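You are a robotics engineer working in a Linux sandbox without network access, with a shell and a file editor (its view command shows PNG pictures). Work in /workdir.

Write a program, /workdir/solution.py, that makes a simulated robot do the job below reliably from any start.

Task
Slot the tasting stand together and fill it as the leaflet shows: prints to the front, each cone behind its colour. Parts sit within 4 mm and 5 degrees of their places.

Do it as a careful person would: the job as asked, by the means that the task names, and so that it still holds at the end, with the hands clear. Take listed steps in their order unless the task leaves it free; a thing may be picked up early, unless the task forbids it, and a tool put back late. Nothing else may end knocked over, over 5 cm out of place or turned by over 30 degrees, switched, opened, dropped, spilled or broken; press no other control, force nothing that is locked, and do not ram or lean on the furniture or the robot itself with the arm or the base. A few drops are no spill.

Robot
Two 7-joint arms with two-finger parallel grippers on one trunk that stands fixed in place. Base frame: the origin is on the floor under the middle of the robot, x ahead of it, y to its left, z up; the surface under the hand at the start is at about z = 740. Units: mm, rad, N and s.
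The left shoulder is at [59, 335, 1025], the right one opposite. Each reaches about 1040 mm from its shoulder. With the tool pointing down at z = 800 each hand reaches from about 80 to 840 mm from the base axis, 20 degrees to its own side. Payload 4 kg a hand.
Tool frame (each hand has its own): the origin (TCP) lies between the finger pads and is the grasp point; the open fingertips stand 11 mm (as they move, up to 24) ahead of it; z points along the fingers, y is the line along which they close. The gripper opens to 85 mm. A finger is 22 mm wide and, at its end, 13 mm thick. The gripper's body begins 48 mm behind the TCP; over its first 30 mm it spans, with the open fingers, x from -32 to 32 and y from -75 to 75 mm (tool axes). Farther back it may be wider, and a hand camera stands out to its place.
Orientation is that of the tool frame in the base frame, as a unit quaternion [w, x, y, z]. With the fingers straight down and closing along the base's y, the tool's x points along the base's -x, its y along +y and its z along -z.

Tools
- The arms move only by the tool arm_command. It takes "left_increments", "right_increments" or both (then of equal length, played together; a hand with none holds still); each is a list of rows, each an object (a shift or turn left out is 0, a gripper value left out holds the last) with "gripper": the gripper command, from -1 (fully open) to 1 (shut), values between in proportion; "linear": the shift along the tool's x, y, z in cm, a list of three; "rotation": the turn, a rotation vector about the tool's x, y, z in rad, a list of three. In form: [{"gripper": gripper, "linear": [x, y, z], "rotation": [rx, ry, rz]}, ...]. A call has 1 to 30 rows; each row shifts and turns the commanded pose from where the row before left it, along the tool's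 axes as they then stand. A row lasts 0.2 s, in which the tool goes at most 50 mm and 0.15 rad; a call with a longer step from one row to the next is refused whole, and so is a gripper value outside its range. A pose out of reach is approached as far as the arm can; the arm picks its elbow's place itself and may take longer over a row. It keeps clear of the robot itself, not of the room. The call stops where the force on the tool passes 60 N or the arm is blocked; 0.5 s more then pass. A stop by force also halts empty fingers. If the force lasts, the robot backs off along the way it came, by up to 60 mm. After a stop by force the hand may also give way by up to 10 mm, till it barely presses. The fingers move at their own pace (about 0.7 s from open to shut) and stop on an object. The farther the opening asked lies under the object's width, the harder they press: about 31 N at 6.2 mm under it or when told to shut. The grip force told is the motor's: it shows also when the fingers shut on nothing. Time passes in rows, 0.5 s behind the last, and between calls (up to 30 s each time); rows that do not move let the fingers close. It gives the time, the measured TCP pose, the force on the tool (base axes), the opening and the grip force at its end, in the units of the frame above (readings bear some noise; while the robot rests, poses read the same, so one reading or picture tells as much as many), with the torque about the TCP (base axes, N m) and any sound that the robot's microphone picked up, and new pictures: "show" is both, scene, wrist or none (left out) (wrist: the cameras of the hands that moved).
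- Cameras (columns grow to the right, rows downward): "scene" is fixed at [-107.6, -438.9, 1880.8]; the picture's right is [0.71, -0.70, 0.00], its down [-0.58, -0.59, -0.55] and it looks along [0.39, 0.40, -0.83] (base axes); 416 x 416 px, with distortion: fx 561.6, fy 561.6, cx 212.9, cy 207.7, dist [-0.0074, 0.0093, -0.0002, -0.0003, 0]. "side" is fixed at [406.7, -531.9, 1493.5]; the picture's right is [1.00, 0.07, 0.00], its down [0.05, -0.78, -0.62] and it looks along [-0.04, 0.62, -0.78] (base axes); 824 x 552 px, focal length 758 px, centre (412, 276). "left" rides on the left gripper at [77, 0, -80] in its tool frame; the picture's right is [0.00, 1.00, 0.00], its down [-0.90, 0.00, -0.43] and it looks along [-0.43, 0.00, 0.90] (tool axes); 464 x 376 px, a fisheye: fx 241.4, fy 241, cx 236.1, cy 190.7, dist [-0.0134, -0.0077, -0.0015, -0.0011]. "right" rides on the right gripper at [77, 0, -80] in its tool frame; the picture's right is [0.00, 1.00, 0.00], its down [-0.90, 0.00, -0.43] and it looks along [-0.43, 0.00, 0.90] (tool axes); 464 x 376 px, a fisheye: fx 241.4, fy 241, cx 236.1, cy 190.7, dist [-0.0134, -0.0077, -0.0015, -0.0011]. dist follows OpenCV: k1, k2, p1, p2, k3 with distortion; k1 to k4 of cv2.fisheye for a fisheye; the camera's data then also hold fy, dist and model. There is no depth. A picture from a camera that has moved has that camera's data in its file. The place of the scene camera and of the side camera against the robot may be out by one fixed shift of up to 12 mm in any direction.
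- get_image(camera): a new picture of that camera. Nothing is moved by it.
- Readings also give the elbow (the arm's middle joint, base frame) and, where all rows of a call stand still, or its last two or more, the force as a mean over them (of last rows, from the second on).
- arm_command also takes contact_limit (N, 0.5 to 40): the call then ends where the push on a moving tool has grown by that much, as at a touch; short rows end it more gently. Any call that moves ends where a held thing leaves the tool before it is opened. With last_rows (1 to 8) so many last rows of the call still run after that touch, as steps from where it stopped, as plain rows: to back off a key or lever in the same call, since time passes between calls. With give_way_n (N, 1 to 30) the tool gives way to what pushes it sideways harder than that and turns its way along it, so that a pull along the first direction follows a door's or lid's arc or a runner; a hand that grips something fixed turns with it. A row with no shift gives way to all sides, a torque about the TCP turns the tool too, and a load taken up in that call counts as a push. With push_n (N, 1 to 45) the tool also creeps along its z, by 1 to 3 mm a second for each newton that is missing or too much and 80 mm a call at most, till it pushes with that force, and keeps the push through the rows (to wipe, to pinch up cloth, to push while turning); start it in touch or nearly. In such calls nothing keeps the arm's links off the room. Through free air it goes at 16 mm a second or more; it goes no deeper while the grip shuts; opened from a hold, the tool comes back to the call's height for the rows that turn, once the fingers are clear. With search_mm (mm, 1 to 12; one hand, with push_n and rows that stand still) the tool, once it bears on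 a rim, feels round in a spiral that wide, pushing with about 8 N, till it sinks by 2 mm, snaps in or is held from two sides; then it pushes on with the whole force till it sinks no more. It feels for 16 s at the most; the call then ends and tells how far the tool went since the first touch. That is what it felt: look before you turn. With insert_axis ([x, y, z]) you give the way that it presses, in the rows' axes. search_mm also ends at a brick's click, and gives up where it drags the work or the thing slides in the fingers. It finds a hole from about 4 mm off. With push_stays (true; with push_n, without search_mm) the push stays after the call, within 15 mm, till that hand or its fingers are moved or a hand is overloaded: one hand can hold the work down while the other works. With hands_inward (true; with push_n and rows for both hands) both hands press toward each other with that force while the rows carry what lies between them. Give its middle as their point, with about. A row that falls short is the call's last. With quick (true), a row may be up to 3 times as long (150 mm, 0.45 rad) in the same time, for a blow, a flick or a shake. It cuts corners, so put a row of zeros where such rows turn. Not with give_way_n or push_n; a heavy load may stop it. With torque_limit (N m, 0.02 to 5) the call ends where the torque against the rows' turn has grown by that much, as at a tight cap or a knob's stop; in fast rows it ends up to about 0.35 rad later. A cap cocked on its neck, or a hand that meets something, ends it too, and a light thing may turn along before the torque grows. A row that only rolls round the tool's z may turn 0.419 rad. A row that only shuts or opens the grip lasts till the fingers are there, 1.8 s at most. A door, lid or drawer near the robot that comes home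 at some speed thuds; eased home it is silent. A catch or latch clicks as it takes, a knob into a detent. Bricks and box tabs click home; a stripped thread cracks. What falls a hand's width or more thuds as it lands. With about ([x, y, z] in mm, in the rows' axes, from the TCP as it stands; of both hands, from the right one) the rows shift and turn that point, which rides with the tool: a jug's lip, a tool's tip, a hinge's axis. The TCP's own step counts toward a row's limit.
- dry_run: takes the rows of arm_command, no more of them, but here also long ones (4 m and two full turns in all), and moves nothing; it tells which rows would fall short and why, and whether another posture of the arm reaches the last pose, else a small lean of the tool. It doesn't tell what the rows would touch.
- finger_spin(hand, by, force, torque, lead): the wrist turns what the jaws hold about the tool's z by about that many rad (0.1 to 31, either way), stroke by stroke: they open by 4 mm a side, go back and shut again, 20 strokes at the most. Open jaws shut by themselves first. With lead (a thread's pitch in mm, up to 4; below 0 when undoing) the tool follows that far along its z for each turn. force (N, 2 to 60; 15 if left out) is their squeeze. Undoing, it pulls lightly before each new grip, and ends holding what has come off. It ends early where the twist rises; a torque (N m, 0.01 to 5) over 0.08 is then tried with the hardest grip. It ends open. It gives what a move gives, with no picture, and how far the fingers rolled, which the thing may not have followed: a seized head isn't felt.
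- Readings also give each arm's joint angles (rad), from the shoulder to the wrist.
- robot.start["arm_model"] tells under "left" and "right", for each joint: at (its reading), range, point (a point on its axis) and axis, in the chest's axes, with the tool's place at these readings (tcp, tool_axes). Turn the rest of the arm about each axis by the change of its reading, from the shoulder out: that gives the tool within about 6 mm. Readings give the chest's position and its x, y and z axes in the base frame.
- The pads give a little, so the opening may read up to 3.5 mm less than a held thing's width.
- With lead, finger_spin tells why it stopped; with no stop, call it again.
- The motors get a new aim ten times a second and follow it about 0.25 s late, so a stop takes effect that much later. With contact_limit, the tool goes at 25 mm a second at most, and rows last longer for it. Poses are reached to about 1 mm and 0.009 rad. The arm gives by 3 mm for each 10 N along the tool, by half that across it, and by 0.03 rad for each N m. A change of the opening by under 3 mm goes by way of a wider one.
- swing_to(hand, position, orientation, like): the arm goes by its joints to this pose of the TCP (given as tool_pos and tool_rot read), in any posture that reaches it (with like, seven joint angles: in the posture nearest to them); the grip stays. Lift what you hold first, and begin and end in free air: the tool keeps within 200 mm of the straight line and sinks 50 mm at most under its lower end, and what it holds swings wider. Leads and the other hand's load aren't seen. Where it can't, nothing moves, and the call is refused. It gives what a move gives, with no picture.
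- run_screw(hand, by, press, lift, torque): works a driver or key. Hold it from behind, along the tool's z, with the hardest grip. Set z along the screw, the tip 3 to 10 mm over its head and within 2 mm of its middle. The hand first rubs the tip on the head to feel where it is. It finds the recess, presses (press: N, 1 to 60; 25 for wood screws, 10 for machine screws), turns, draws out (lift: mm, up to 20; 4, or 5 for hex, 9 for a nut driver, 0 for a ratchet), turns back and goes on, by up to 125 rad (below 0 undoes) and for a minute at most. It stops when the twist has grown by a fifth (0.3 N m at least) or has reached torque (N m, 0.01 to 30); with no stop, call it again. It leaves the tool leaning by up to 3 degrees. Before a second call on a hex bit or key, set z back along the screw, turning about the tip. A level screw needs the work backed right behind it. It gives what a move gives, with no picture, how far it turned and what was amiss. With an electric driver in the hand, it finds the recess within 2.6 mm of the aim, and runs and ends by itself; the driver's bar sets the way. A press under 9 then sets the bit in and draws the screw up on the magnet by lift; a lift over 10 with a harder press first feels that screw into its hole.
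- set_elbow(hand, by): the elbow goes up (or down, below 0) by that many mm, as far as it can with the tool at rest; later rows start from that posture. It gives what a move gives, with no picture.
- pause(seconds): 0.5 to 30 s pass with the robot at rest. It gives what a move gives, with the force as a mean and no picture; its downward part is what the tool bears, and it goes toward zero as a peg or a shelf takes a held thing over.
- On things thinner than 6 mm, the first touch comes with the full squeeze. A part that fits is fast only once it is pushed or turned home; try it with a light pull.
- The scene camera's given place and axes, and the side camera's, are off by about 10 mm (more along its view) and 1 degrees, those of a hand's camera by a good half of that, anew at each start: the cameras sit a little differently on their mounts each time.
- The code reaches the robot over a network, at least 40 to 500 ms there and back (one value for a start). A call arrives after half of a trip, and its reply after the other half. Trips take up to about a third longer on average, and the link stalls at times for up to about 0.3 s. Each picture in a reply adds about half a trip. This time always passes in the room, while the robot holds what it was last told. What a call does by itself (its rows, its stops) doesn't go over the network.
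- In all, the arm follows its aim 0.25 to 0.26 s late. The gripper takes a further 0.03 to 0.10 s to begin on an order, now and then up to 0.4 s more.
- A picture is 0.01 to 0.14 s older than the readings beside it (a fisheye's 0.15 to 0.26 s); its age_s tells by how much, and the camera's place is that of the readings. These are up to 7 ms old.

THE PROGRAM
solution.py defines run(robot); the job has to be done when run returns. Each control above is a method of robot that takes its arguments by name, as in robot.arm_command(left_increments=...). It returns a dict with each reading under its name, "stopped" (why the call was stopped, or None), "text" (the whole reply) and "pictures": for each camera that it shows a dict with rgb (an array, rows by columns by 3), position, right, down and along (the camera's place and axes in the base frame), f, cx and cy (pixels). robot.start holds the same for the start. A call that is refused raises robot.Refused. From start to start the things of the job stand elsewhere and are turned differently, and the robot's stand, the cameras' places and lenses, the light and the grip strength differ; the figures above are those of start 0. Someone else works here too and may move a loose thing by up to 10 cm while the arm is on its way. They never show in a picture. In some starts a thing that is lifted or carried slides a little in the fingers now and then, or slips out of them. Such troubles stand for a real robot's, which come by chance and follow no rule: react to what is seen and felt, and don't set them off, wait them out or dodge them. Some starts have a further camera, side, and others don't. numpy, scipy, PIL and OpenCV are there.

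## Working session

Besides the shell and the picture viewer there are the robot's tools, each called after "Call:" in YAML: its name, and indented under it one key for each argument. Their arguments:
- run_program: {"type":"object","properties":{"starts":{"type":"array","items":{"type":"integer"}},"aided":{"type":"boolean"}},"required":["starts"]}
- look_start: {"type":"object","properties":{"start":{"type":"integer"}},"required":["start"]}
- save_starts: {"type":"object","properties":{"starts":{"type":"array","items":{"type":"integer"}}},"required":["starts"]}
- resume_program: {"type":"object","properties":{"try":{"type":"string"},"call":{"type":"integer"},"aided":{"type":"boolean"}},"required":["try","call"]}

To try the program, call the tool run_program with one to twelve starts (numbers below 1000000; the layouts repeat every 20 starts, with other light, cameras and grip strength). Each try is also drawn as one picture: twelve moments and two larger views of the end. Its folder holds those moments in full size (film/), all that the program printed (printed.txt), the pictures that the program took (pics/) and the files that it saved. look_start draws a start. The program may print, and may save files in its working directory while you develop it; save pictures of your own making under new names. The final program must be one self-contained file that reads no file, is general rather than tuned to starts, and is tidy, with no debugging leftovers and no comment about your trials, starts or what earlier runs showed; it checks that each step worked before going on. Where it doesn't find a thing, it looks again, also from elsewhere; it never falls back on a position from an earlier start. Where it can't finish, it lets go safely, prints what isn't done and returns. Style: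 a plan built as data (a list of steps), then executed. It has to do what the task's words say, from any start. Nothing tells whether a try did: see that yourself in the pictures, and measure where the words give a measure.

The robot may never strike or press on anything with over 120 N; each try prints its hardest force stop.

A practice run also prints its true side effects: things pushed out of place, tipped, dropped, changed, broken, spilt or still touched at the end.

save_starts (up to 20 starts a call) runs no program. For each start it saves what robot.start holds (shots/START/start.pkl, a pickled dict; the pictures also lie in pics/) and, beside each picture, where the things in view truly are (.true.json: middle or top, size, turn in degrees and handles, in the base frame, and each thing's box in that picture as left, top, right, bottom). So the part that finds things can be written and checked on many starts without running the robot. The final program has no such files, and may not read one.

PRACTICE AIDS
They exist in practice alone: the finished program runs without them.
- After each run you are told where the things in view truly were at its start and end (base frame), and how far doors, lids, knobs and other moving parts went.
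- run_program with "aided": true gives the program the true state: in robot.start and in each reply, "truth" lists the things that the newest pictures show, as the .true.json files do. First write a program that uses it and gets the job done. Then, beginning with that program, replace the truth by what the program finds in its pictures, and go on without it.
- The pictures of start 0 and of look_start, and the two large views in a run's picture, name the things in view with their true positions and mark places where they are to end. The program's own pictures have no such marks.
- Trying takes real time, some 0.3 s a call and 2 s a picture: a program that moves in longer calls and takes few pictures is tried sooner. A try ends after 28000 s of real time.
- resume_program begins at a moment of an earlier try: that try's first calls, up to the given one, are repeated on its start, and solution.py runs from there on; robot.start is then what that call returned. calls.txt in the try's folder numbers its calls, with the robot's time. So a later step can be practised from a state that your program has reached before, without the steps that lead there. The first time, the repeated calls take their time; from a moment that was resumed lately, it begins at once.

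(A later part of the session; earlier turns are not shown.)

Call:
run_program:
  starts: [1,2,3,4,5,7]

```text
start 1: the program ran to its end; ended at 2416 s after 666 calls; force stops 0; side effects: none; picture: runs/019_start1/film.png
truly, at the start (base frame, mm): stand plinth middle [550.0, -31.0, 752.0], turned -84.0 degrees; side board middle [539.0, 325.0, 795.0], turned -83.0 degrees; side board middle [581.0, 330.0, 795.0], turned -83.0 degrees; label rail middle [497.0, 320.0, 771.0], turned -83.0 degrees; sign board middle [622.0, 335.0, 813.0], turned -83.0 degrees; cone shelf middle [377.0, 233.0, 757.0], turned -102.0 degrees; red sample cone middle [544.0, -280.0, 806.0], turned -96.0 degrees; yellow sample cone middle [392.0, -264.0, 806.0], turned -96.0 degrees; green sample cone middle [619.0, -287.0, 806.0], turned -96.0 degrees; blue sample cone middle [468.0, -272.0, 806.0], turned -96.0 degrees; toothpick pot middle [404.0, -19.0, 769.0], turned 77.0 degrees; board rest middle [560.0, 328.0, 752.0], turned -83.0 degrees; shelf rest middle [377.0, 233.0, 747.0], turned -102.0 degrees; cone carrier middle [506.0, -276.0, 782.0], turned -96.0 degrees; seed jar middle [421.0, 500.0, 763.0], turned -90.0 degrees; jar lid middle [521.0, 500.0, 746.0], turned 90.0 degrees
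truly, at the end (base frame, mm): stand plinth middle [550.0, -30.0, 752.0], turned -84.0 degrees; side board middle [581.0, -143.0, 798.0], turned 6.0 degrees; side board middle [557.0, 86.0, 798.0], turned 6.0 degrees; label rail middle [519.0, -34.0, 824.0], turned -84.0 degrees; sign board middle [618.0, -23.0, 866.0], turned -84.0 degrees; cone shelf middle [569.0, -28.0, 842.0], turned 96.0 degrees; red sample cone middle [561.0, 51.0, 826.0], turned -87.0 degrees; yellow sample cone middle [566.0, -1.0, 826.0], turned 34.0 degrees; green sample cone middle [572.0, -57.0, 826.0], turned -88.0 degrees; blue sample cone middle [577.0, -108.0, 825.0], turned -1.0 degrees; toothpick pot middle [493.0, -107.0, 777.0], turned 152.0 degrees; pink snack pot middle [380.0, 610.0, 765.0], turned -88.0 degrees; red snack pot middle [380.0, 723.0, 765.0], turned -87.0 degrees; red scrap tray middle [389.0, -725.0, 751.0], turned -90.0 degrees; seed jar middle [421.0, 500.0, 763.0], turned -90.0 degrees; press arm middle [566.0, -595.0, 827.0], turned -90.0 degrees
The stand is built and filled.

start 2: the program ran to its end; ended at 403 s after 108 calls; force stops 0; side effects: none; picture: runs/019_start2/film.png
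truly, at the start (base frame, mm): stand plinth middle [403.0, -38.0, 752.0], turned -88.0 degrees; side board middle [416.0, 313.0, 795.0], turned -101.0 degrees; side board middle [458.0, 305.0, 795.0], turned -101.0 degrees; label rail middle [375.0, 320.0, 771.0], turned -101.0 degrees; sign board middle [499.0, 297.0, 813.0], turned -101.0 degrees; cone shelf middle [256.0, 296.0, 757.0], turned -89.0 degrees; red sample cone middle [439.0, -255.0, 806.0], turned -94.0 degrees; yellow sample cone middle [288.0, -244.0, 806.0], turned -94.0 degrees; green sample cone middle [515.0, -261.0, 806.0], turned -94.0 degrees; blue sample cone middle [364.0, -250.0, 806.0], turned -94.0 degrees; toothpick pot middle [274.0, -112.0, 769.0], turned 26.0 degrees; leaflet middle [679.0, -125.0, 873.0], turned -86.0 degrees; cone carrier middle [402.0, -253.0, 782.0], turned -94.0 degrees; board rest middle [437.0, 309.0, 752.0], turned -101.0 degrees; shelf rest middle [256.0, 296.0, 747.0], turned -89.0 degrees; cover knob middle [506.0, 500.0, 753.0], turned 90.0 degrees
truly, at the end (base frame, mm): stand plinth middle [403.0, -38.0, 752.0], turned -88.0 degrees; side board middle [425.0, -153.0, 798.0], turned 2.0 degrees; side board middle [461.0, 304.0, 795.0], turned -101.0 degrees; label rail middle [376.0, 321.0, 771.0], turned -101.0 degrees; sign board middle [499.0, 297.0, 813.0], turned -101.0 degrees; cone shelf middle [259.0, 296.0, 757.0], turned -93.0 degrees; red sample cone middle [439.0, -255.0, 806.0], turned -94.0 degrees; yellow sample cone middle [288.0, -244.0, 806.0], turned -94.0 degrees; green sample cone middle [515.0, -261.0, 806.0], turned -94.0 degrees; blue sample cone middle [364.0, -250.0, 806.0], turned -94.0 degrees; toothpick pot middle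 [274.0, -112.0, 769.0], turned 26.0 degrees; press arm middle [466.0, -595.0, 827.0], turned -90.0 degrees; pink snack pot middle [280.0, 610.0, 765.0], turned -88.0 degrees; cloth cover middle [466.0, -610.0, 798.0], turned -90.0 degrees; red snack pot middle [280.0, 723.0, 765.0], turned -87.0 degrees; teal snack pot middle [393.0, 610.0, 765.0], turned -94.0 degrees
Stopped: no hand can take the rear side board to its place.
Not in place: rear side board, label rail, cone shelf, sign board, red cone, green cone, yellow cone, blue cone, toothpick pot.

start 3: the program ran to its end; ended at 625 s after 132 calls; force stops 0; side effects: none; picture: runs/019_start3/film.png
truly, at the start (base frame, mm): stand plinth middle [580.0, -62.0, 752.0], turned -86.0 degrees; side board middle [571.0, 259.0, 795.0], turned -83.0 degrees; side board middle [612.0, 265.0, 795.0], turned -83.0 degrees; label rail middle [529.0, 254.0, 771.0], turned -83.0 degrees; sign board middle [654.0, 270.0, 813.0], turned -83.0 degrees; cone shelf middle [429.0, 227.0, 757.0], turned -87.0 degrees; red sample cone middle [596.0, -308.0, 806.0], turned -98.0 degrees; yellow sample cone middle [446.0, -288.0, 806.0], turned -98.0 degrees; green sample cone middle [672.0, -318.0, 806.0], turned -98.0 degrees; blue sample cone middle [521.0, -298.0, 806.0], turned -98.0 degrees; toothpick pot middle [391.0, -54.0, 769.0], turned -167.0 degrees; cone carrier middle [559.0, -303.0, 782.0], turned -98.0 degrees; shelf rest middle [429.0, 227.0, 747.0], turned -87.0 degrees; board rest middle [592.0, 262.0, 752.0], turned -83.0 degrees; leaflet middle [835.0, -142.0, 873.0], turned -92.0 degrees; burnt heating bar middle [436.0, -495.0, 756.0], turned -90.0 degrees
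truly, at the end (base frame, mm): stand plinth middle [580.0, -62.0, 752.0], turned -86.0 degrees; side board middle [561.0, 257.0, 781.0], turned -83.0 degrees; side board middle [614.0, 265.0, 796.0], turned -83.0 degrees; label rail middle [530.0, 254.0, 771.0], turned -83.0 degrees; sign board middle [654.0, 270.0, 813.0], turned -83.0 degrees; cone shelf middle [429.0, 227.0, 757.0], turned -87.0 degrees; red sample cone middle [596.0, -308.0, 806.0], turned -98.0 degrees; yellow sample cone middle [446.0, -288.0, 806.0], turned -98.0 degrees; green sample cone middle [672.0, -318.0, 806.0], turned -98.0 degrees; blue sample cone middle [521.0, -298.0, 806.0], turned -98.0 degrees; toothpick pot middle [391.0, -54.0, 769.0], turned -167.0 degrees; red snack pot middle [430.0, 673.0, 765.0], turned -87.0 degrees; pink snack pot middle [430.0, 560.0, 765.0], turned -88.0 degrees; blue snack pot middle [430.0, 784.0, 765.0], turned -94.0 degrees; burnt heating bar middle [436.0, -495.0, 756.0], turned -90.0 degrees; red scrap tray middle [439.0, -775.0, 751.0], turned -90.0 degrees
Stopped: no hand can take the front side board to its place.
Not in place: front side board, rear side board, label rail, cone shelf, sign board, red cone, green cone, yellow cone, blue cone, toothpick pot.

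start 4: the program ran to its end; ended at 1017 s after 226 calls; force stops 0; side effects: none; picture: runs/019_start4/film.png
truly, at the start (base frame, mm): stand plinth middle [502.0, -74.0, 752.0], turned -98.0 degrees; side board middle [482.0, 262.0, 795.0], turned -92.0 degrees; side board middle [524.0, 261.0, 795.0], turned -92.0 degrees; label rail middle [440.0, 263.0, 771.0], turned -92.0 degrees; sign board middle [566.0, 259.0, 813.0], turned -92.0 degrees; cone shelf middle [321.0, 263.0, 757.0], turned -81.0 degrees; red sample cone middle [467.0, -315.0, 806.0], turned -93.0 degrees; yellow sample cone middle [316.0, -308.0, 806.0], turned -93.0 degrees; green sample cone middle [543.0, -318.0, 806.0], turned -93.0 degrees; blue sample cone middle [392.0, -312.0, 806.0], turned -93.0 degrees; toothpick pot middle [323.0, -132.0, 769.0], turned 104.0 degrees; board rest middle [503.0, 261.0, 752.0], turned -92.0 degrees; cone carrier middle [430.0, -313.0, 782.0], turned -93.0 degrees; shelf rest middle [321.0, 263.0, 747.0], turned -81.0 degrees; cover knob middle [556.0, 450.0, 753.0], turned 90.0 degrees; leaflet middle [742.0, -43.0, 873.0], turned -88.0 degrees
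truly, at the end (base frame, mm): stand plinth middle [502.0, -74.0, 752.0], turned -98.0 degrees; side board middle [506.0, -191.0, 798.0], turned -7.0 degrees; side board middle [536.0, 37.0, 798.0], turned 172.0 degrees; label rail middle [384.0, 225.0, 750.0], turned -87.0 degrees; sign board middle [566.0, 259.0, 813.0], turned -92.0 degrees; cone shelf middle [322.0, 264.0, 757.0], turned -85.0 degrees; red sample cone middle [467.0, -315.0, 806.0], turned -93.0 degrees; yellow sample cone middle [316.0, -308.0, 806.0], turned -93.0 degrees; green sample cone middle [543.0, -318.0, 806.0], turned -93.0 degrees; blue sample cone middle [392.0, -312.0, 806.0], turned -93.0 degrees; toothpick pot middle [323.0, -132.0, 769.0], turned 104.0 degrees; red snack pot middle [330.0, 673.0, 765.0], turned -87.0 degrees; pink snack pot middle [330.0, 560.0, 765.0], turned -88.0 degrees; press arm middle [516.0, -645.0, 827.0], turned -90.0 degrees; blue snack pot middle [330.0, 784.0, 765.0], turned -94.0 degrees; burnt heating bar middle [336.0, -495.0, 756.0], turned -90.0 degrees
Stopped: no hand can take the label rail to its place.
Not in place: label rail, cone shelf, sign board, red cone, green cone, yellow cone, blue cone, toothpick pot.

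start 5: the program ran to its end; ended at 610 s after 134 calls; force stops 0; side effects: none; picture: runs/019_start5/film.png
truly, at the start (base frame, mm): stand plinth middle [580.0, -11.0, 752.0], turned -88.0 degrees; side board middle [516.0, 288.0, 795.0], turned -82.0 degrees; side board middle [557.0, 294.0, 795.0], turned -82.0 degrees; label rail middle [474.0, 282.0, 771.0], turned -82.0 degrees; sign board middle [599.0, 299.0, 813.0], turned -82.0 degrees; cone shelf middle [370.0, 212.0, 757.0], turned -101.0 degrees; red sample cone middle [568.0, -278.0, 806.0], turned -96.0 degrees; yellow sample cone middle [417.0, -263.0, 806.0], turned -96.0 degrees; green sample cone middle [644.0, -285.0, 806.0], turned -96.0 degrees; blue sample cone middle [492.0, -271.0, 806.0], turned -96.0 degrees; toothpick pot middle [432.0, -51.0, 769.0], turned 36.0 degrees; board rest middle [537.0, 291.0, 752.0], turned -82.0 degrees; shelf rest middle [370.0, 212.0, 747.0], turned -101.0 degrees; cone carrier middle [530.0, -274.0, 782.0], turned -96.0 degrees; seed jar middle [421.0, 500.0, 763.0], turned -90.0 degrees; jar lid middle [521.0, 500.0, 746.0], turned 90.0 degrees
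truly, at the end (base frame, mm): stand plinth middle [580.0, -11.0, 752.0], turned -88.0 degrees; side board middle [506.0, 285.0, 781.0], turned -82.0 degrees; side board middle [557.0, 294.0, 795.0], turned -82.0 degrees; label rail middle [475.0, 282.0, 771.0], turned -82.0 degrees; sign board middle [599.0, 299.0, 813.0], turned -82.0 degrees; cone shelf middle [370.0, 212.0, 757.0], turned -101.0 degrees; red sample cone middle [568.0, -278.0, 806.0], turned -96.0 degrees; yellow sample cone middle [417.0, -263.0, 806.0], turned -96.0 degrees; green sample cone middle [644.0, -285.0, 806.0], turned -96.0 degrees; blue sample cone middle [492.0, -271.0, 806.0], turned -96.0 degrees; toothpick pot middle [432.0, -51.0, 769.0], turned 36.0 degrees; pink snack pot middle [380.0, 610.0, 765.0], turned -88.0 degrees; red snack pot middle [380.0, 722.0, 765.0], turned -87.0 degrees; red scrap tray middle [389.0, -725.0, 751.0], turned -90.0 degrees; seed jar middle [421.0, 500.0, 763.0], turned -90.0 degrees; press arm middle [566.0, -595.0, 827.0], turned -90.0 degrees
Stopped: no hand can take the front side board to its place.
Not in place: front side board, rear side board, label rail, cone shelf, sign board, red cone, green cone, yellow cone, blue cone, toothpick pot.

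start 7: the program ran to its end; ended at 739 s after 159 calls; force stops 0; side effects: none; picture: runs/019_start7/film.png
truly, at the start (base frame, mm): stand plinth middle [516.0, 12.0, 752.0], turned -92.0 degrees; side board middle [503.0, 362.0, 795.0], turned -98.0 degrees; side board middle [545.0, 356.0, 795.0], turned -98.0 degrees; label rail middle [462.0, 368.0, 771.0], turned -98.0 degrees; sign board middle [586.0, 350.0, 813.0], turned -98.0 degrees; cone shelf middle [315.0, 297.0, 757.0], turned -99.0 degrees; red sample cone middle [460.0, -223.0, 806.0], turned -85.0 degrees; yellow sample cone middle [309.0, -236.0, 806.0], turned -85.0 degrees; green sample cone middle [536.0, -216.0, 806.0], turned -85.0 degrees; blue sample cone middle [385.0, -230.0, 806.0], turned -85.0 degrees; toothpick pot middle [307.0, -3.0, 769.0], turned -169.0 degrees; cone carrier middle [423.0, -226.0, 782.0], turned -85.0 degrees; board rest middle [524.0, 359.0, 752.0], turned -98.0 degrees; shelf rest middle [315.0, 297.0, 747.0], turned -99.0 degrees; leaflet middle [738.0, 4.0, 873.0], turned -92.0 degrees; burnt heating bar middle [336.0, -395.0, 756.0], turned -90.0 degrees
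truly, at the end (base frame, mm): stand plinth middle [517.0, 12.0, 752.0], turned -92.0 degrees; side board middle [532.0, -104.0, 798.0], turned -2.0 degrees; side board middle [548.0, 355.0, 796.0], turned -98.0 degrees; label rail middle [463.0, 368.0, 771.0], turned -98.0 degrees; sign board middle [591.0, 349.0, 813.0], turned -98.0 degrees; cone shelf middle [315.0, 297.0, 757.0], turned -99.0 degrees; red sample cone middle [460.0, -223.0, 806.0], turned -85.0 degrees; yellow sample cone middle [309.0, -236.0, 806.0], turned -85.0 degrees; green sample cone middle [536.0, -216.0, 806.0], turned -85.0 degrees; blue sample cone middle [385.0, -230.0, 806.0], turned -85.0 degrees; toothpick pot middle [307.0, -3.0, 769.0], turned -169.0 degrees; pink snack pot middle [330.0, 660.0, 765.0], turned -88.0 degrees; red scrap tray middle [339.0, -675.0, 751.0], turned -90.0 degrees; seed jar middle [371.0, 550.0, 763.0], turned -90.0 degrees; press arm middle [516.0, -545.0, 827.0], turned -90.0 degrees; red snack pot middle [330.0, 773.0, 765.0], turned -87.0 degrees
Stopped: no hand can take the rear side board to its place.
Not in place: rear side board, label rail, cone shelf, sign board, red cone, green cone, yellow cone, blue cone, toothpick pot.
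```

```bash
cd /workdir; ls; ls dev; wc -l dev/p*.py; ls runs | tail -30; cat dev/sm.sh; cat dev/ex.sh; cat dev/build.py
```

```text
dev
pics
runs
shots
show_truth.py
solution.py
start0
v.png
v1.png
v2.png
__pycache__
bak
build.py
cal.py
cal0.pkl
cal2.py
cal3.py
cmp.py
col_test.py
cone_test.py
ed.py
edge_test.py
ex.sh
fake.py
fk.sh
geo.py
geo2.py
geo3.py
geo4.py
hook_cfg.py
hook_drop.py
hook_some.py
hook_stats.py
hunt_test.py
kin_test.py
landed.py
leaf.py
lg.sh
lib.py
mounts.py
ov.py
p1_math.py
p2_shapes.py
p3_vision.py
p4_arm.py
p5_survey.py
p6_job.py
p7_hands.py
plan_test.py
pot_test.py
pot_test2.py
prof.py
rect.py
rescue_test.py
resid.py
sheet.py
sm.sh
sol.py
stray_test.py
strays.pkl
stuck.py
sv_test.py
tail_dev.py
why.py
world.py
    73 dev/p1_math.py
   302 dev/p2_shapes.py
   336 dev/p3_vision.py
   383 dev/p4_arm.py
   324 dev/p5_survey.py
   269 dev/p6_job.py
   387 dev/p7_hands.py
     9 dev/plan_test.py
    15 dev/pot_test.py
    15 dev/pot_test2.py
     9 dev/prof.py
  2122 total
016_start20
016_start25
016_start30
016_start300011
016_start37
016_start482
016_start5516
016_start6667
016_start77419
016_start910026
017_start1
017_start11
017_start2
017_start3
017_start4
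017_start5
017_start7
017_start9
018_start0
018_start1
018_start16
018_start18
018_start2
018_start3
019_start1
019_start2
019_start3
019_start4
019_start5
019_start7
#!/bin/bash
# sm.sh PREFIX : troubles and rescues of each run
for d in /workdir/runs/$1*; do echo "== $(basename $d)"; grep -E "^(STEP|FOUND|TROUBLE|PRINT|   rescue|   meet|REFUSED|[A-Za-z]*Error)" $d/log.txt | awk '/^STEP/{s=$0; next} {if(s!=""){printf "[%s] ",substr(s,6); s=""} print}' | sed -E "s/TROUBLE //; s/Trouble\('the .* slipped out of the hand'\)/LOST/; s/FOUND [a-z ]*/F /; s/  +/ /g; s/\[ /[/g" | cut -c1-${2:-130} | awk '{printf "%s%s", (/^\[/?"\n":" | "), $0} END{print ""}'; done
#!/bin/bash
# ex.sh RUN FROM N : log from pattern on, with long runs of fits cut short
sed -n "/$2/,\$p" /workdir/runs/$1*/log.txt | awk '/fit#/{n++; if(n>2) next} /look/{n=0} {print}' | sed -E "s/ T \[[^]]*\]//; s/\{'contact_limit': ([0-9.]+)\}/L\1/; s/arm_c //; s/ q +$//" | cut -c1-${4:-170} | head -$3
import glob,sys
src=''.join(open(f).read() for f in sorted(glob.glob('/workdir/dev/p[0-9]_*.py'))).rstrip()+'\n'
open('/workdir/dev/sol.py','w').write(src)
if 'final' in sys.argv: src=''.join(l for l in src.splitlines(True) if not l.lstrip().startswith('dbg('))
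open('/workdir/solution.py','w').write(src+('' if 'final' in sys.argv else open('/workdir/dev/tail_dev.py').read()))

for a in sys.argv[1:]:
    if a.startswith('hook_'): open('/workdir/solution.py','a').write(open('/workdir/dev/'+a+'.py').read())
```

```bash
cd /workdir; cat dev/p1_math.py dev/p2_shapes.py
```

```text
import math
from dataclasses import dataclass, replace
from functools import cached_property
from itertools import islice, permutations, product

import cv2
import numpy as np
from scipy import ndimage
from scipy.spatial.transform import Rotation

# ---------------------------------------------------------------- frames (4 x 4, mm)


def frame(position=(0, 0, 0), rotation=None):
    result = np.eye(4)
    result[:3, 3] = position
    if rotation is not None:
        result[:3, :3] = rotation
    return result


def shift(x=0.0, y=0.0, z=0.0):
    return frame((x, y, z))


def rotation_matrix(vector):
    return cv2.Rodrigues(np.asarray(vector, float))[0]


def rotation_vector(matrix):
    return Rotation.from_matrix(matrix[:3, :3]).as_rotvec()


def turn(x=0.0, y=0.0, z=0.0):
    """A turn by a rotation vector given in degrees."""
    return frame(rotation=rotation_matrix(np.radians([x, y, z])))


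def inverse(pose):
    return frame(-pose[:3, :3].T @ pose[:3, 3], pose[:3, :3].T)


def carry(pose, points):
    return np.asarray(points, float) @ pose[:3, :3].T + pose[:3, 3]


def from_twist(twist):
    return frame(twist[:3], rotation_matrix(twist[3:]))


def to_twist(pose):
    return np.concatenate([pose[:3, 3], rotation_vector(pose)])


def heading(pose):
    return math.degrees(math.atan2(pose[1, 0], pose[0, 0]))


def wrap(degrees):
    return (degrees + 180.0) % 360.0 - 180.0


def gap(first, second):
    """Distance (mm) and angle (degrees) between two poses."""
    twist = to_twist(inverse(first) @ second)
    return float(np.linalg.norm(twist[:3])), math.degrees(np.linalg.norm(twist[3:]))


def unit(vectors):
    vectors = np.asarray(vectors, float)
    return vectors / (np.linalg.norm(vectors, axis=-1, keepdims=True) + 1e-12)


# ---------------------------------------------------------------- the parts (mm)
# A part's x runs to the right, its y to the back and its z up; its origin is under its middle.

TABLE = 740.0
THICK = 6.0
PLINTH_TOP = 24.0
SLOT_X, SLOT_Y = 115.0, 18.5
POCKET = (70.0, -65.7)
POCKET_DEPTH = 16.0
TAB, SHOULDER, NOTCH, NOTCH_Y = 15.0, 90.0, 20.0, 50.0
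HOLES = (-79.5, -26.5, 26.5, 79.5)
CONE_HEIGHT, CONE_RADIUS, CONE_SUNK = 100.0, 23.0, 69.5
POT_HEIGHT, POT_RADIUS = 46.0, 14.0
CONE_COLOURS = ("red", "yellow", "green", "blue")

# Hue, half width of the hue, saturation range and brightness range, taking the table as white.
PAINTS = {
    "brown": (18, 9, (0.24, 0.58), (0.25, 0.80)),
    "wood": (35, 6, (0.27, 0.68), (0.35, 2.0)),
    "red": (2, 10, (0.52, 1.0), (0.22, 2.0)),
    "yellow": (47, 7, (0.62, 1.0), (0.25, 2.0)),
    "green": (118, 25, (0.35, 1.0), (0.14, 2.0)),
    "blue": (226, 18, (0.42, 1.0), (0.14, 2.0)),
    "gold": (32, 18, (0.2, 0.72), (0.4, 2.0)),
    "white": (0, 360, (-1.0, 0.22), (0.72, 2.0)),
    "ink": (0, 360, (-1.0, 2.0), (-1.0, 0.55)),
    "picks": (34, 14, (0.25, 0.85), (0.08, 0.85)),
}


class Boxes:
    """A set of oriented boxes."""

    def __init__(self, centres, halves, axes):
        self.centres, self.halves, self.axes = centres, halves, axes

    @staticmethod
    def of(spans):
        """From rows of x0, x1, y0, y1, z0, z1."""
        spans = np.asarray(spans, float).reshape(-1, 3, 2)
        return Boxes(spans.mean(2), np.abs(np.diff(spans, axis=2))[..., 0] / 2,
                     np.tile(np.eye(3), (len(spans), 1, 1)))

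    @staticmethod
    def around(start, end, radius):
        """A square bar from start to end."""
        along = unit(end - start)
        across = unit(np.cross(along, (0, 0, 1) if abs(along[2]) < 0.9 else (1, 0, 0)))
        half = (radius, radius, np.linalg.norm(end - start) / 2 + 0.7 * radius)
        return Boxes(((start + end) / 2)[None], np.array([half]),
                     np.array([[across, np.cross(along, across), along]]))

    @staticmethod
    def join(groups):
        groups = [Boxes.of([])] + list(groups)
        return Boxes(*(np.concatenate([getattr(group, name) for group in groups])
                       for name in ("centres", "halves", "axes")))

    def __getitem__(self, which):
        return Boxes(self.centres[which], self.halves[which], self.axes[which])

    def at(self, pose):
        return Boxes(carry(pose, self.centres), self.halves, self.axes @ pose[:3, :3].T)

    @cached_property
    def extents(self):
        return (np.abs(self.axes) * self.halves[:, :, None]).sum(1)

    @cached_property
    def corners(self):
        return self.centres[:, None] + (grid(*[(-1, 1)] * 3) * self.halves[:, None]) @ self.axes

    def clearance(self, other, enough=30.0):
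        """The distance to the other boxes (a lower bound, up to enough); below 0 where they overlap."""
        offsets = other.centres[None] - self.centres[:, None]
        a, b = np.nonzero((np.abs(offsets) - self.extents[:, None] - other.extents[None]).max(2) < enough)
        if not len(a):
            return enough
        mine, theirs = self.axes[a], other.axes[b]
        normals = np.concatenate([mine, theirs, unit(np.cross(mine[:, :, None], theirs[:, None]).reshape(-1, 9, 3))], 1)
        apart = (np.abs(normals @ offsets[a, b][:, :, None])
                 - np.abs(normals @ mine.transpose(0, 2, 1)) @ self.halves[a][:, :, None]
                 - np.abs(normals @ theirs.transpose(0, 2, 1)) @ other.halves[b][:, :, None])[..., 0]
        apart[(normals ** 2).sum(2) < 0.9] = -np.inf
        return min(float(apart.max(1).min()), enough)

    def hide(self, eye, points, grow=0.0):
        """For each point, whether a box stands between it and the eye."""
        starts = np.einsum("bij,bj->bi", self.axes, eye - self.centres)[:, None]
        rays = (points - eye)[None] @ self.axes.transpose(0, 2, 1)
        rays[np.abs(rays) < 1e-9] = 1e-9
        halves = (self.halves + grow)[:, None]
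        low, high = (-halves - starts) / rays, (halves - starts) / rays
        enter, leave = np.minimum(low, high).max(2), np.maximum(low, high).min(2)
        return ((enter < leave) & (enter > 0) & (enter < 1)).any(0)


def rectangle(x0, x1, y0, y1):
    return [(x0, y0), (x1, y0), (x1, y1), (x0, y1)]


def circle(x, y, radius, count=20):
    angles = np.arange(count) * 2 * np.pi / count
    radius *= 1 + (np.pi / count) ** 2 / 2
    return list(zip(x + radius * np.cos(angles), y + radius * np.sin(angles)))


def mirrored(right_half):
    return right_half + [(-x, y) for x, y in reversed(right_half)]


def grid(xs, ys, zs):
    return np.stack(np.meshgrid(xs, ys, zs, indexing="ij"), -1).reshape(-1, 3).astype(float)


class Board:
    """A flat part: its outline, holes and prints, extruded along y (upright) or along z."""

    def __init__(self, paint, outline, depth, upright, spans, holes=(), pits=(), spacing=6.0):
        self.boxes = Boxes.of(spans)
        self.paint, self.spacing, self.upright = paint, spacing, upright
        self.normal = np.array([0.0, -1, 0] if upright else [0.0, 0, 1])
        self.levels = (-depth / 2, depth / 2) if upright else (0.0, depth)
        self.rows, self.paints = [], []
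        for loop in [outline] + [hole[::-1] for hole in holes]:
            self._add_loop(loop)
        for pit in pits:
            self.add_print(pit[::-1], paint)

    def _lift(self, point, level=0.0):
        flat = (point[0], 0, point[1]) if self.upright else (point[0], point[1], 0)
        return np.array(flat, float) + level * self.normal

    def _walk(self, loop):
        """Points along a loop, with the way along it and the way out of it."""
        loop = np.array(loop, float)
        for start, end in zip(loop, np.roll(loop, -1, 0)):
            length = np.linalg.norm(end - start)
            along = (end - start) / length
            count = max(2 if length > 5.5 else 1, int(length / self.spacing))
            for share in (np.arange(count) + 0.5) / count:
                yield start + share * (end - start), self._lift(along), self._lift((along[1], -along[0]))

    def _add(self, point, tangent, first, second, paint):
        """An edge point that shows where just one of the two facets that meet in it does."""
        self.rows.append(np.concatenate([point, tangent, first, second]))
        self.paints.append(paint)

    def _add_loop(self, loop):
        for point, along, out in self._walk(loop):
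            for level, side in zip(self.levels, (-1, 1)):
                self._add(self._lift(point, level), along, side * self.normal, out, self.paint)
        loop = np.array(loop, float)
        for before, corner, after in zip(np.roll(loop, 1, 0), loop, np.roll(loop, -1, 0)):
            into, onward = unit(corner - before), unit(after - corner)
            if into[0] * onward[1] - into[1] * onward[0] > 0.5:
                for level in np.linspace(*self.levels, 7)[2:5]:
                    self._add(self._lift(corner, level), self.normal, self._lift((into[1], -into[0])),
                              self._lift((onward[1], -onward[0])), self.paint)

    def add_print(self, loop, paint):
        """An edge of paint on the front (or top) face."""
        for point, along, out in self._walk(loop):
            self._add(self._lift(point, self.levels[1]), along, self.normal, 1e-6 * out, paint)

    def edges(self, eye):
        """The edge points that face the eye: place, tangent, the way into their paint, the paint."""
        points, tangents, first, second = np.split(np.array(self.rows), 4, axis=1)
        sight = unit(eye - points)
        facing_first, facing_second = (sight * first).sum(1), (sight * second).sum(1)
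        printed = np.linalg.norm(second, axis=1) < 0.5
        shown = np.where(printed, facing_first > 0.2, (facing_first > 0) != (facing_second > 0))
        inward = np.where(printed[:, None], -unit(second), -(first + second))
        return points[shown], tangents[shown], inward[shown], np.array(self.paints)[shown]


def round_spans(radius, bottom, top):
    """Boxes that together come close to a cylinder."""
    square = Boxes.of([(-radius, radius, -0.27 * radius, 0.27 * radius, bottom, top)])
    return Boxes.join(square.at(turn(z=angle)) for angle in range(0, 180, 30))


def ring(radius, height, angles):
    """Points, tangents and outward directions of a level circle."""
    out = np.stack([np.cos(angles), np.sin(angles), 0 * angles], 1)
    return radius * out + (0, 0, height), np.cross((0, 0, 1), out), out


def flanks(eye, radius, slope, heights):
    """The two outline flanks of an upright round body whose radius grows by slope from radius at z = 0."""
    reach = (radius + slope * eye[2]) / max(np.hypot(eye[0], eye[1]), 1e-6)
    if abs(reach) > 0.95:
        return []
    angles = math.atan2(eye[1], eye[0]) + np.array([-1, 1]) * math.acos(reach)
    rings = [ring(radius + slope * height, height, angles) for height in heights]
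    return [(points, unit(slope * out + (0, 0, 1)), -out) for points, _, out in rings]


class Cone:
    SLOPE = 0.215
    normal = np.array([0.0, -1, 0])

    def __init__(self, paint):
        self.paint = paint
        self.boxes = Boxes.join([round_spans(CONE_RADIUS, 85, CONE_HEIGHT), round_spans(19.5, 68, 85),
                                 Boxes.of([(-14, 14, -14, 14, 35, 68), (-7, 7, -7, 7, 0, 35)])])

    def edges(self, eye):
        tip = CONE_RADIUS - self.SLOPE * CONE_HEIGHT
        pieces = flanks(eye, tip, self.SLOPE, list(range(6, 62, 5)) + list(range(74, 100, 3)))
        points, tangents, out = ring(CONE_RADIUS, CONE_HEIGHT, np.radians(np.arange(0, 360, 10)))
        outer = (unit(eye - points) * (out - (0, 0, self.SLOPE))).sum(1) > 0.12
        pieces.append((points[outer], tangents[outer], -(self.SLOPE * out + (0, 0, 1))[outer]))
        paints = [self.paint] * sum(len(piece[0]) for piece in pieces)
        beyond = ~outer & (eye[2] > CONE_HEIGHT)
        pieces.append((points[beyond], tangents[beyond], -out[beyond]))
        paints += [""] * int(beyond.sum())
        return (*(np.concatenate(column) for column in zip(*pieces)), np.array(paints))


class Pot:
    paint, normal = "white", Cone.normal
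    boxes = Boxes.join([round_spans(POT_RADIUS, 0, POT_HEIGHT), Boxes.of([(-9, 9, -9, 9, POT_HEIGHT, 58)])])

    def edges(self, eye):
        around = math.atan2(eye[1], eye[0]) + np.radians(np.arange(-105, 106, 7))
        foot, foot_tangents, _ = ring(POT_RADIUS, 0.0, around[5:-5:2])
        pieces = [ring(11.8, POT_HEIGHT, around), (foot, foot_tangents, np.tile([0.0, 0, 1], (len(foot), 1)))]
        paints = ["white"] * (len(around) + len(foot))
        pieces += flanks(eye, POT_RADIUS, 0.0, range(8, 47, 3))
        columns = [np.concatenate(column) for column in zip(*pieces)]
        return (*columns, np.array(paints + [""] * (len(columns[0]) - len(paints))))


def notched_foot(x):
    """The right half of the lower edge of a board that hangs in the side boards' notches."""
    return [(x - 6.3, 0), (x - 3.3, 3), (x - 3.3, NOTCH), (x + 3.3, NOTCH), (x + 3.3, 3), (x + 6.3, 0),
            (128, 0), (131, 3)]


def both_sides(spans):
    return list(spans) + [(-x1, -x0, *rest) for x0, x1, *rest in spans]


def make_rail(colours):
    rail = Board("white", mirrored(notched_foot(SLOT_X) + [(131, 47), (128, 50)]), THICK, True,
                 [(-111.7, 111.7, -3, 3, 0, 50)]
                 + both_sides([(111.7, 118.3, -3, 3, NOTCH, 50), (118.3, 131, -3, 3, 0, 50)]))
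    for x, colour in zip(HOLES, colours):
        rail.add_print(rectangle(x - 21.2, x + 21.2, 21, 44), colour)
    return rail


PLINTH = Board("brown", rectangle(-135, 135, -88.5, 88.5), PLINTH_TOP, False,
               [(-135, 135, -88.5, 88.5, 0, PLINTH_TOP)], spacing=7.0,
               pits=[circle(*POCKET, 14.7)]
               + [rectangle(x - 3.3, x + 3.3, SLOT_Y - 40.5, SLOT_Y + 40.5) for x in (-SLOT_X, SLOT_X)])
SIDE = Board("wood", mirrored([(40, 2), (40, 16), (66, 16), (66, 87.5), (63, 90.5), (56.3, 90.5), (53.3, 87.5),
                               (53.3, 70.5), (46.7, 70.5), (46.7, 87.5), (43.7, 90.5), (12, 90.5), (12, 96),
                               (9, 99)]), THICK, True,
             [(-40, 40, -3, 3, 0, TAB), (-66, 66, -3, 3, TAB, 70), (-46.7, 46.7, -3, 3, 70, SHOULDER),
              (-12, 12, -3, 3, SHOULDER, 99)] + both_sides([(53.3, 66, -3, 3, 70, SHOULDER)]), spacing=4.0)
SIGN = Board("red", mirrored(notched_foot(SLOT_X) + [(131, 105), (110, 121.5), (55, 133.5)]), THICK, True,
             [(-111.7, 111.7, -3, 3, 0, 122), (-90, 90, -3, 3, 122, 134)]
             + both_sides([(111.7, 118.3, -3, 3, NOTCH, 118), (118.3, 131, -3, 3, 0, 110)]))
SHELF = Board("wood", rectangle(-131, 131, -26, 26), THICK, False,
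              [(-131, 131, y0, y1, 0, THICK) for y0, y1 in ((-26, -16.5), (16.5, 26))]
              + [(x - 10, x + 10, -16.5, 16.5, 0, THICK) for x in (-53, 0, 53)]
              + both_sides([(96, 111.3, -16.5, 16.5, 0, THICK), (118.7, 131, -16.5, 16.5, 0, THICK)]),
              holes=[circle(x, 0, 16.5) for x in HOLES]
              + [rectangle(x - 3.7, x + 3.7, -12.5, 12.5) for x in (-SLOT_X, SLOT_X)])


class Fixture:
    """A thing that is only kept clear of."""
    paint = None

    def __init__(self, boxes):
        self.boxes = boxes


RACK = Fixture(Boxes.of([(-100, 100, -85, 85, 0, 6)]
                        + [(-100, 100, y + d, y + d + 7, 6, 24) for y in (-63, -21, 21, 63) for d in (-11, 4)]))
SHELF_REST = Fixture(Boxes.of(both_sides([(46, 59, -34, 34, 0, 14)])))
CARRIER = Fixture(Boxes.of([(-150, 150, -40, 40, 79, 85), (-150, 150, -40, 40, 0, 4)]
                           + both_sides([(144, 150, -40, 40, 0, 85)])))
UNSEEN = Fixture(Boxes.of([(150, 900, -700, 700, TABLE, TABLE + 142)]))
LEAFLET_LEAN = 36.0
LEAFLET = Fixture(Boxes.of([(-215, 215, -12, 120, 0, 330)]).at(turn(x=-LEAFLET_LEAN)))


class Thing:
    def __init__(self, name, shape, pose):
        self.name, self.shape, self.pose = name, shape, pose

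    def boxes(self):
        return self.shape.boxes.at(self.pose)

    def moved(self, motion):
        return Thing(self.name, self.shape, motion @ self.pose)
```

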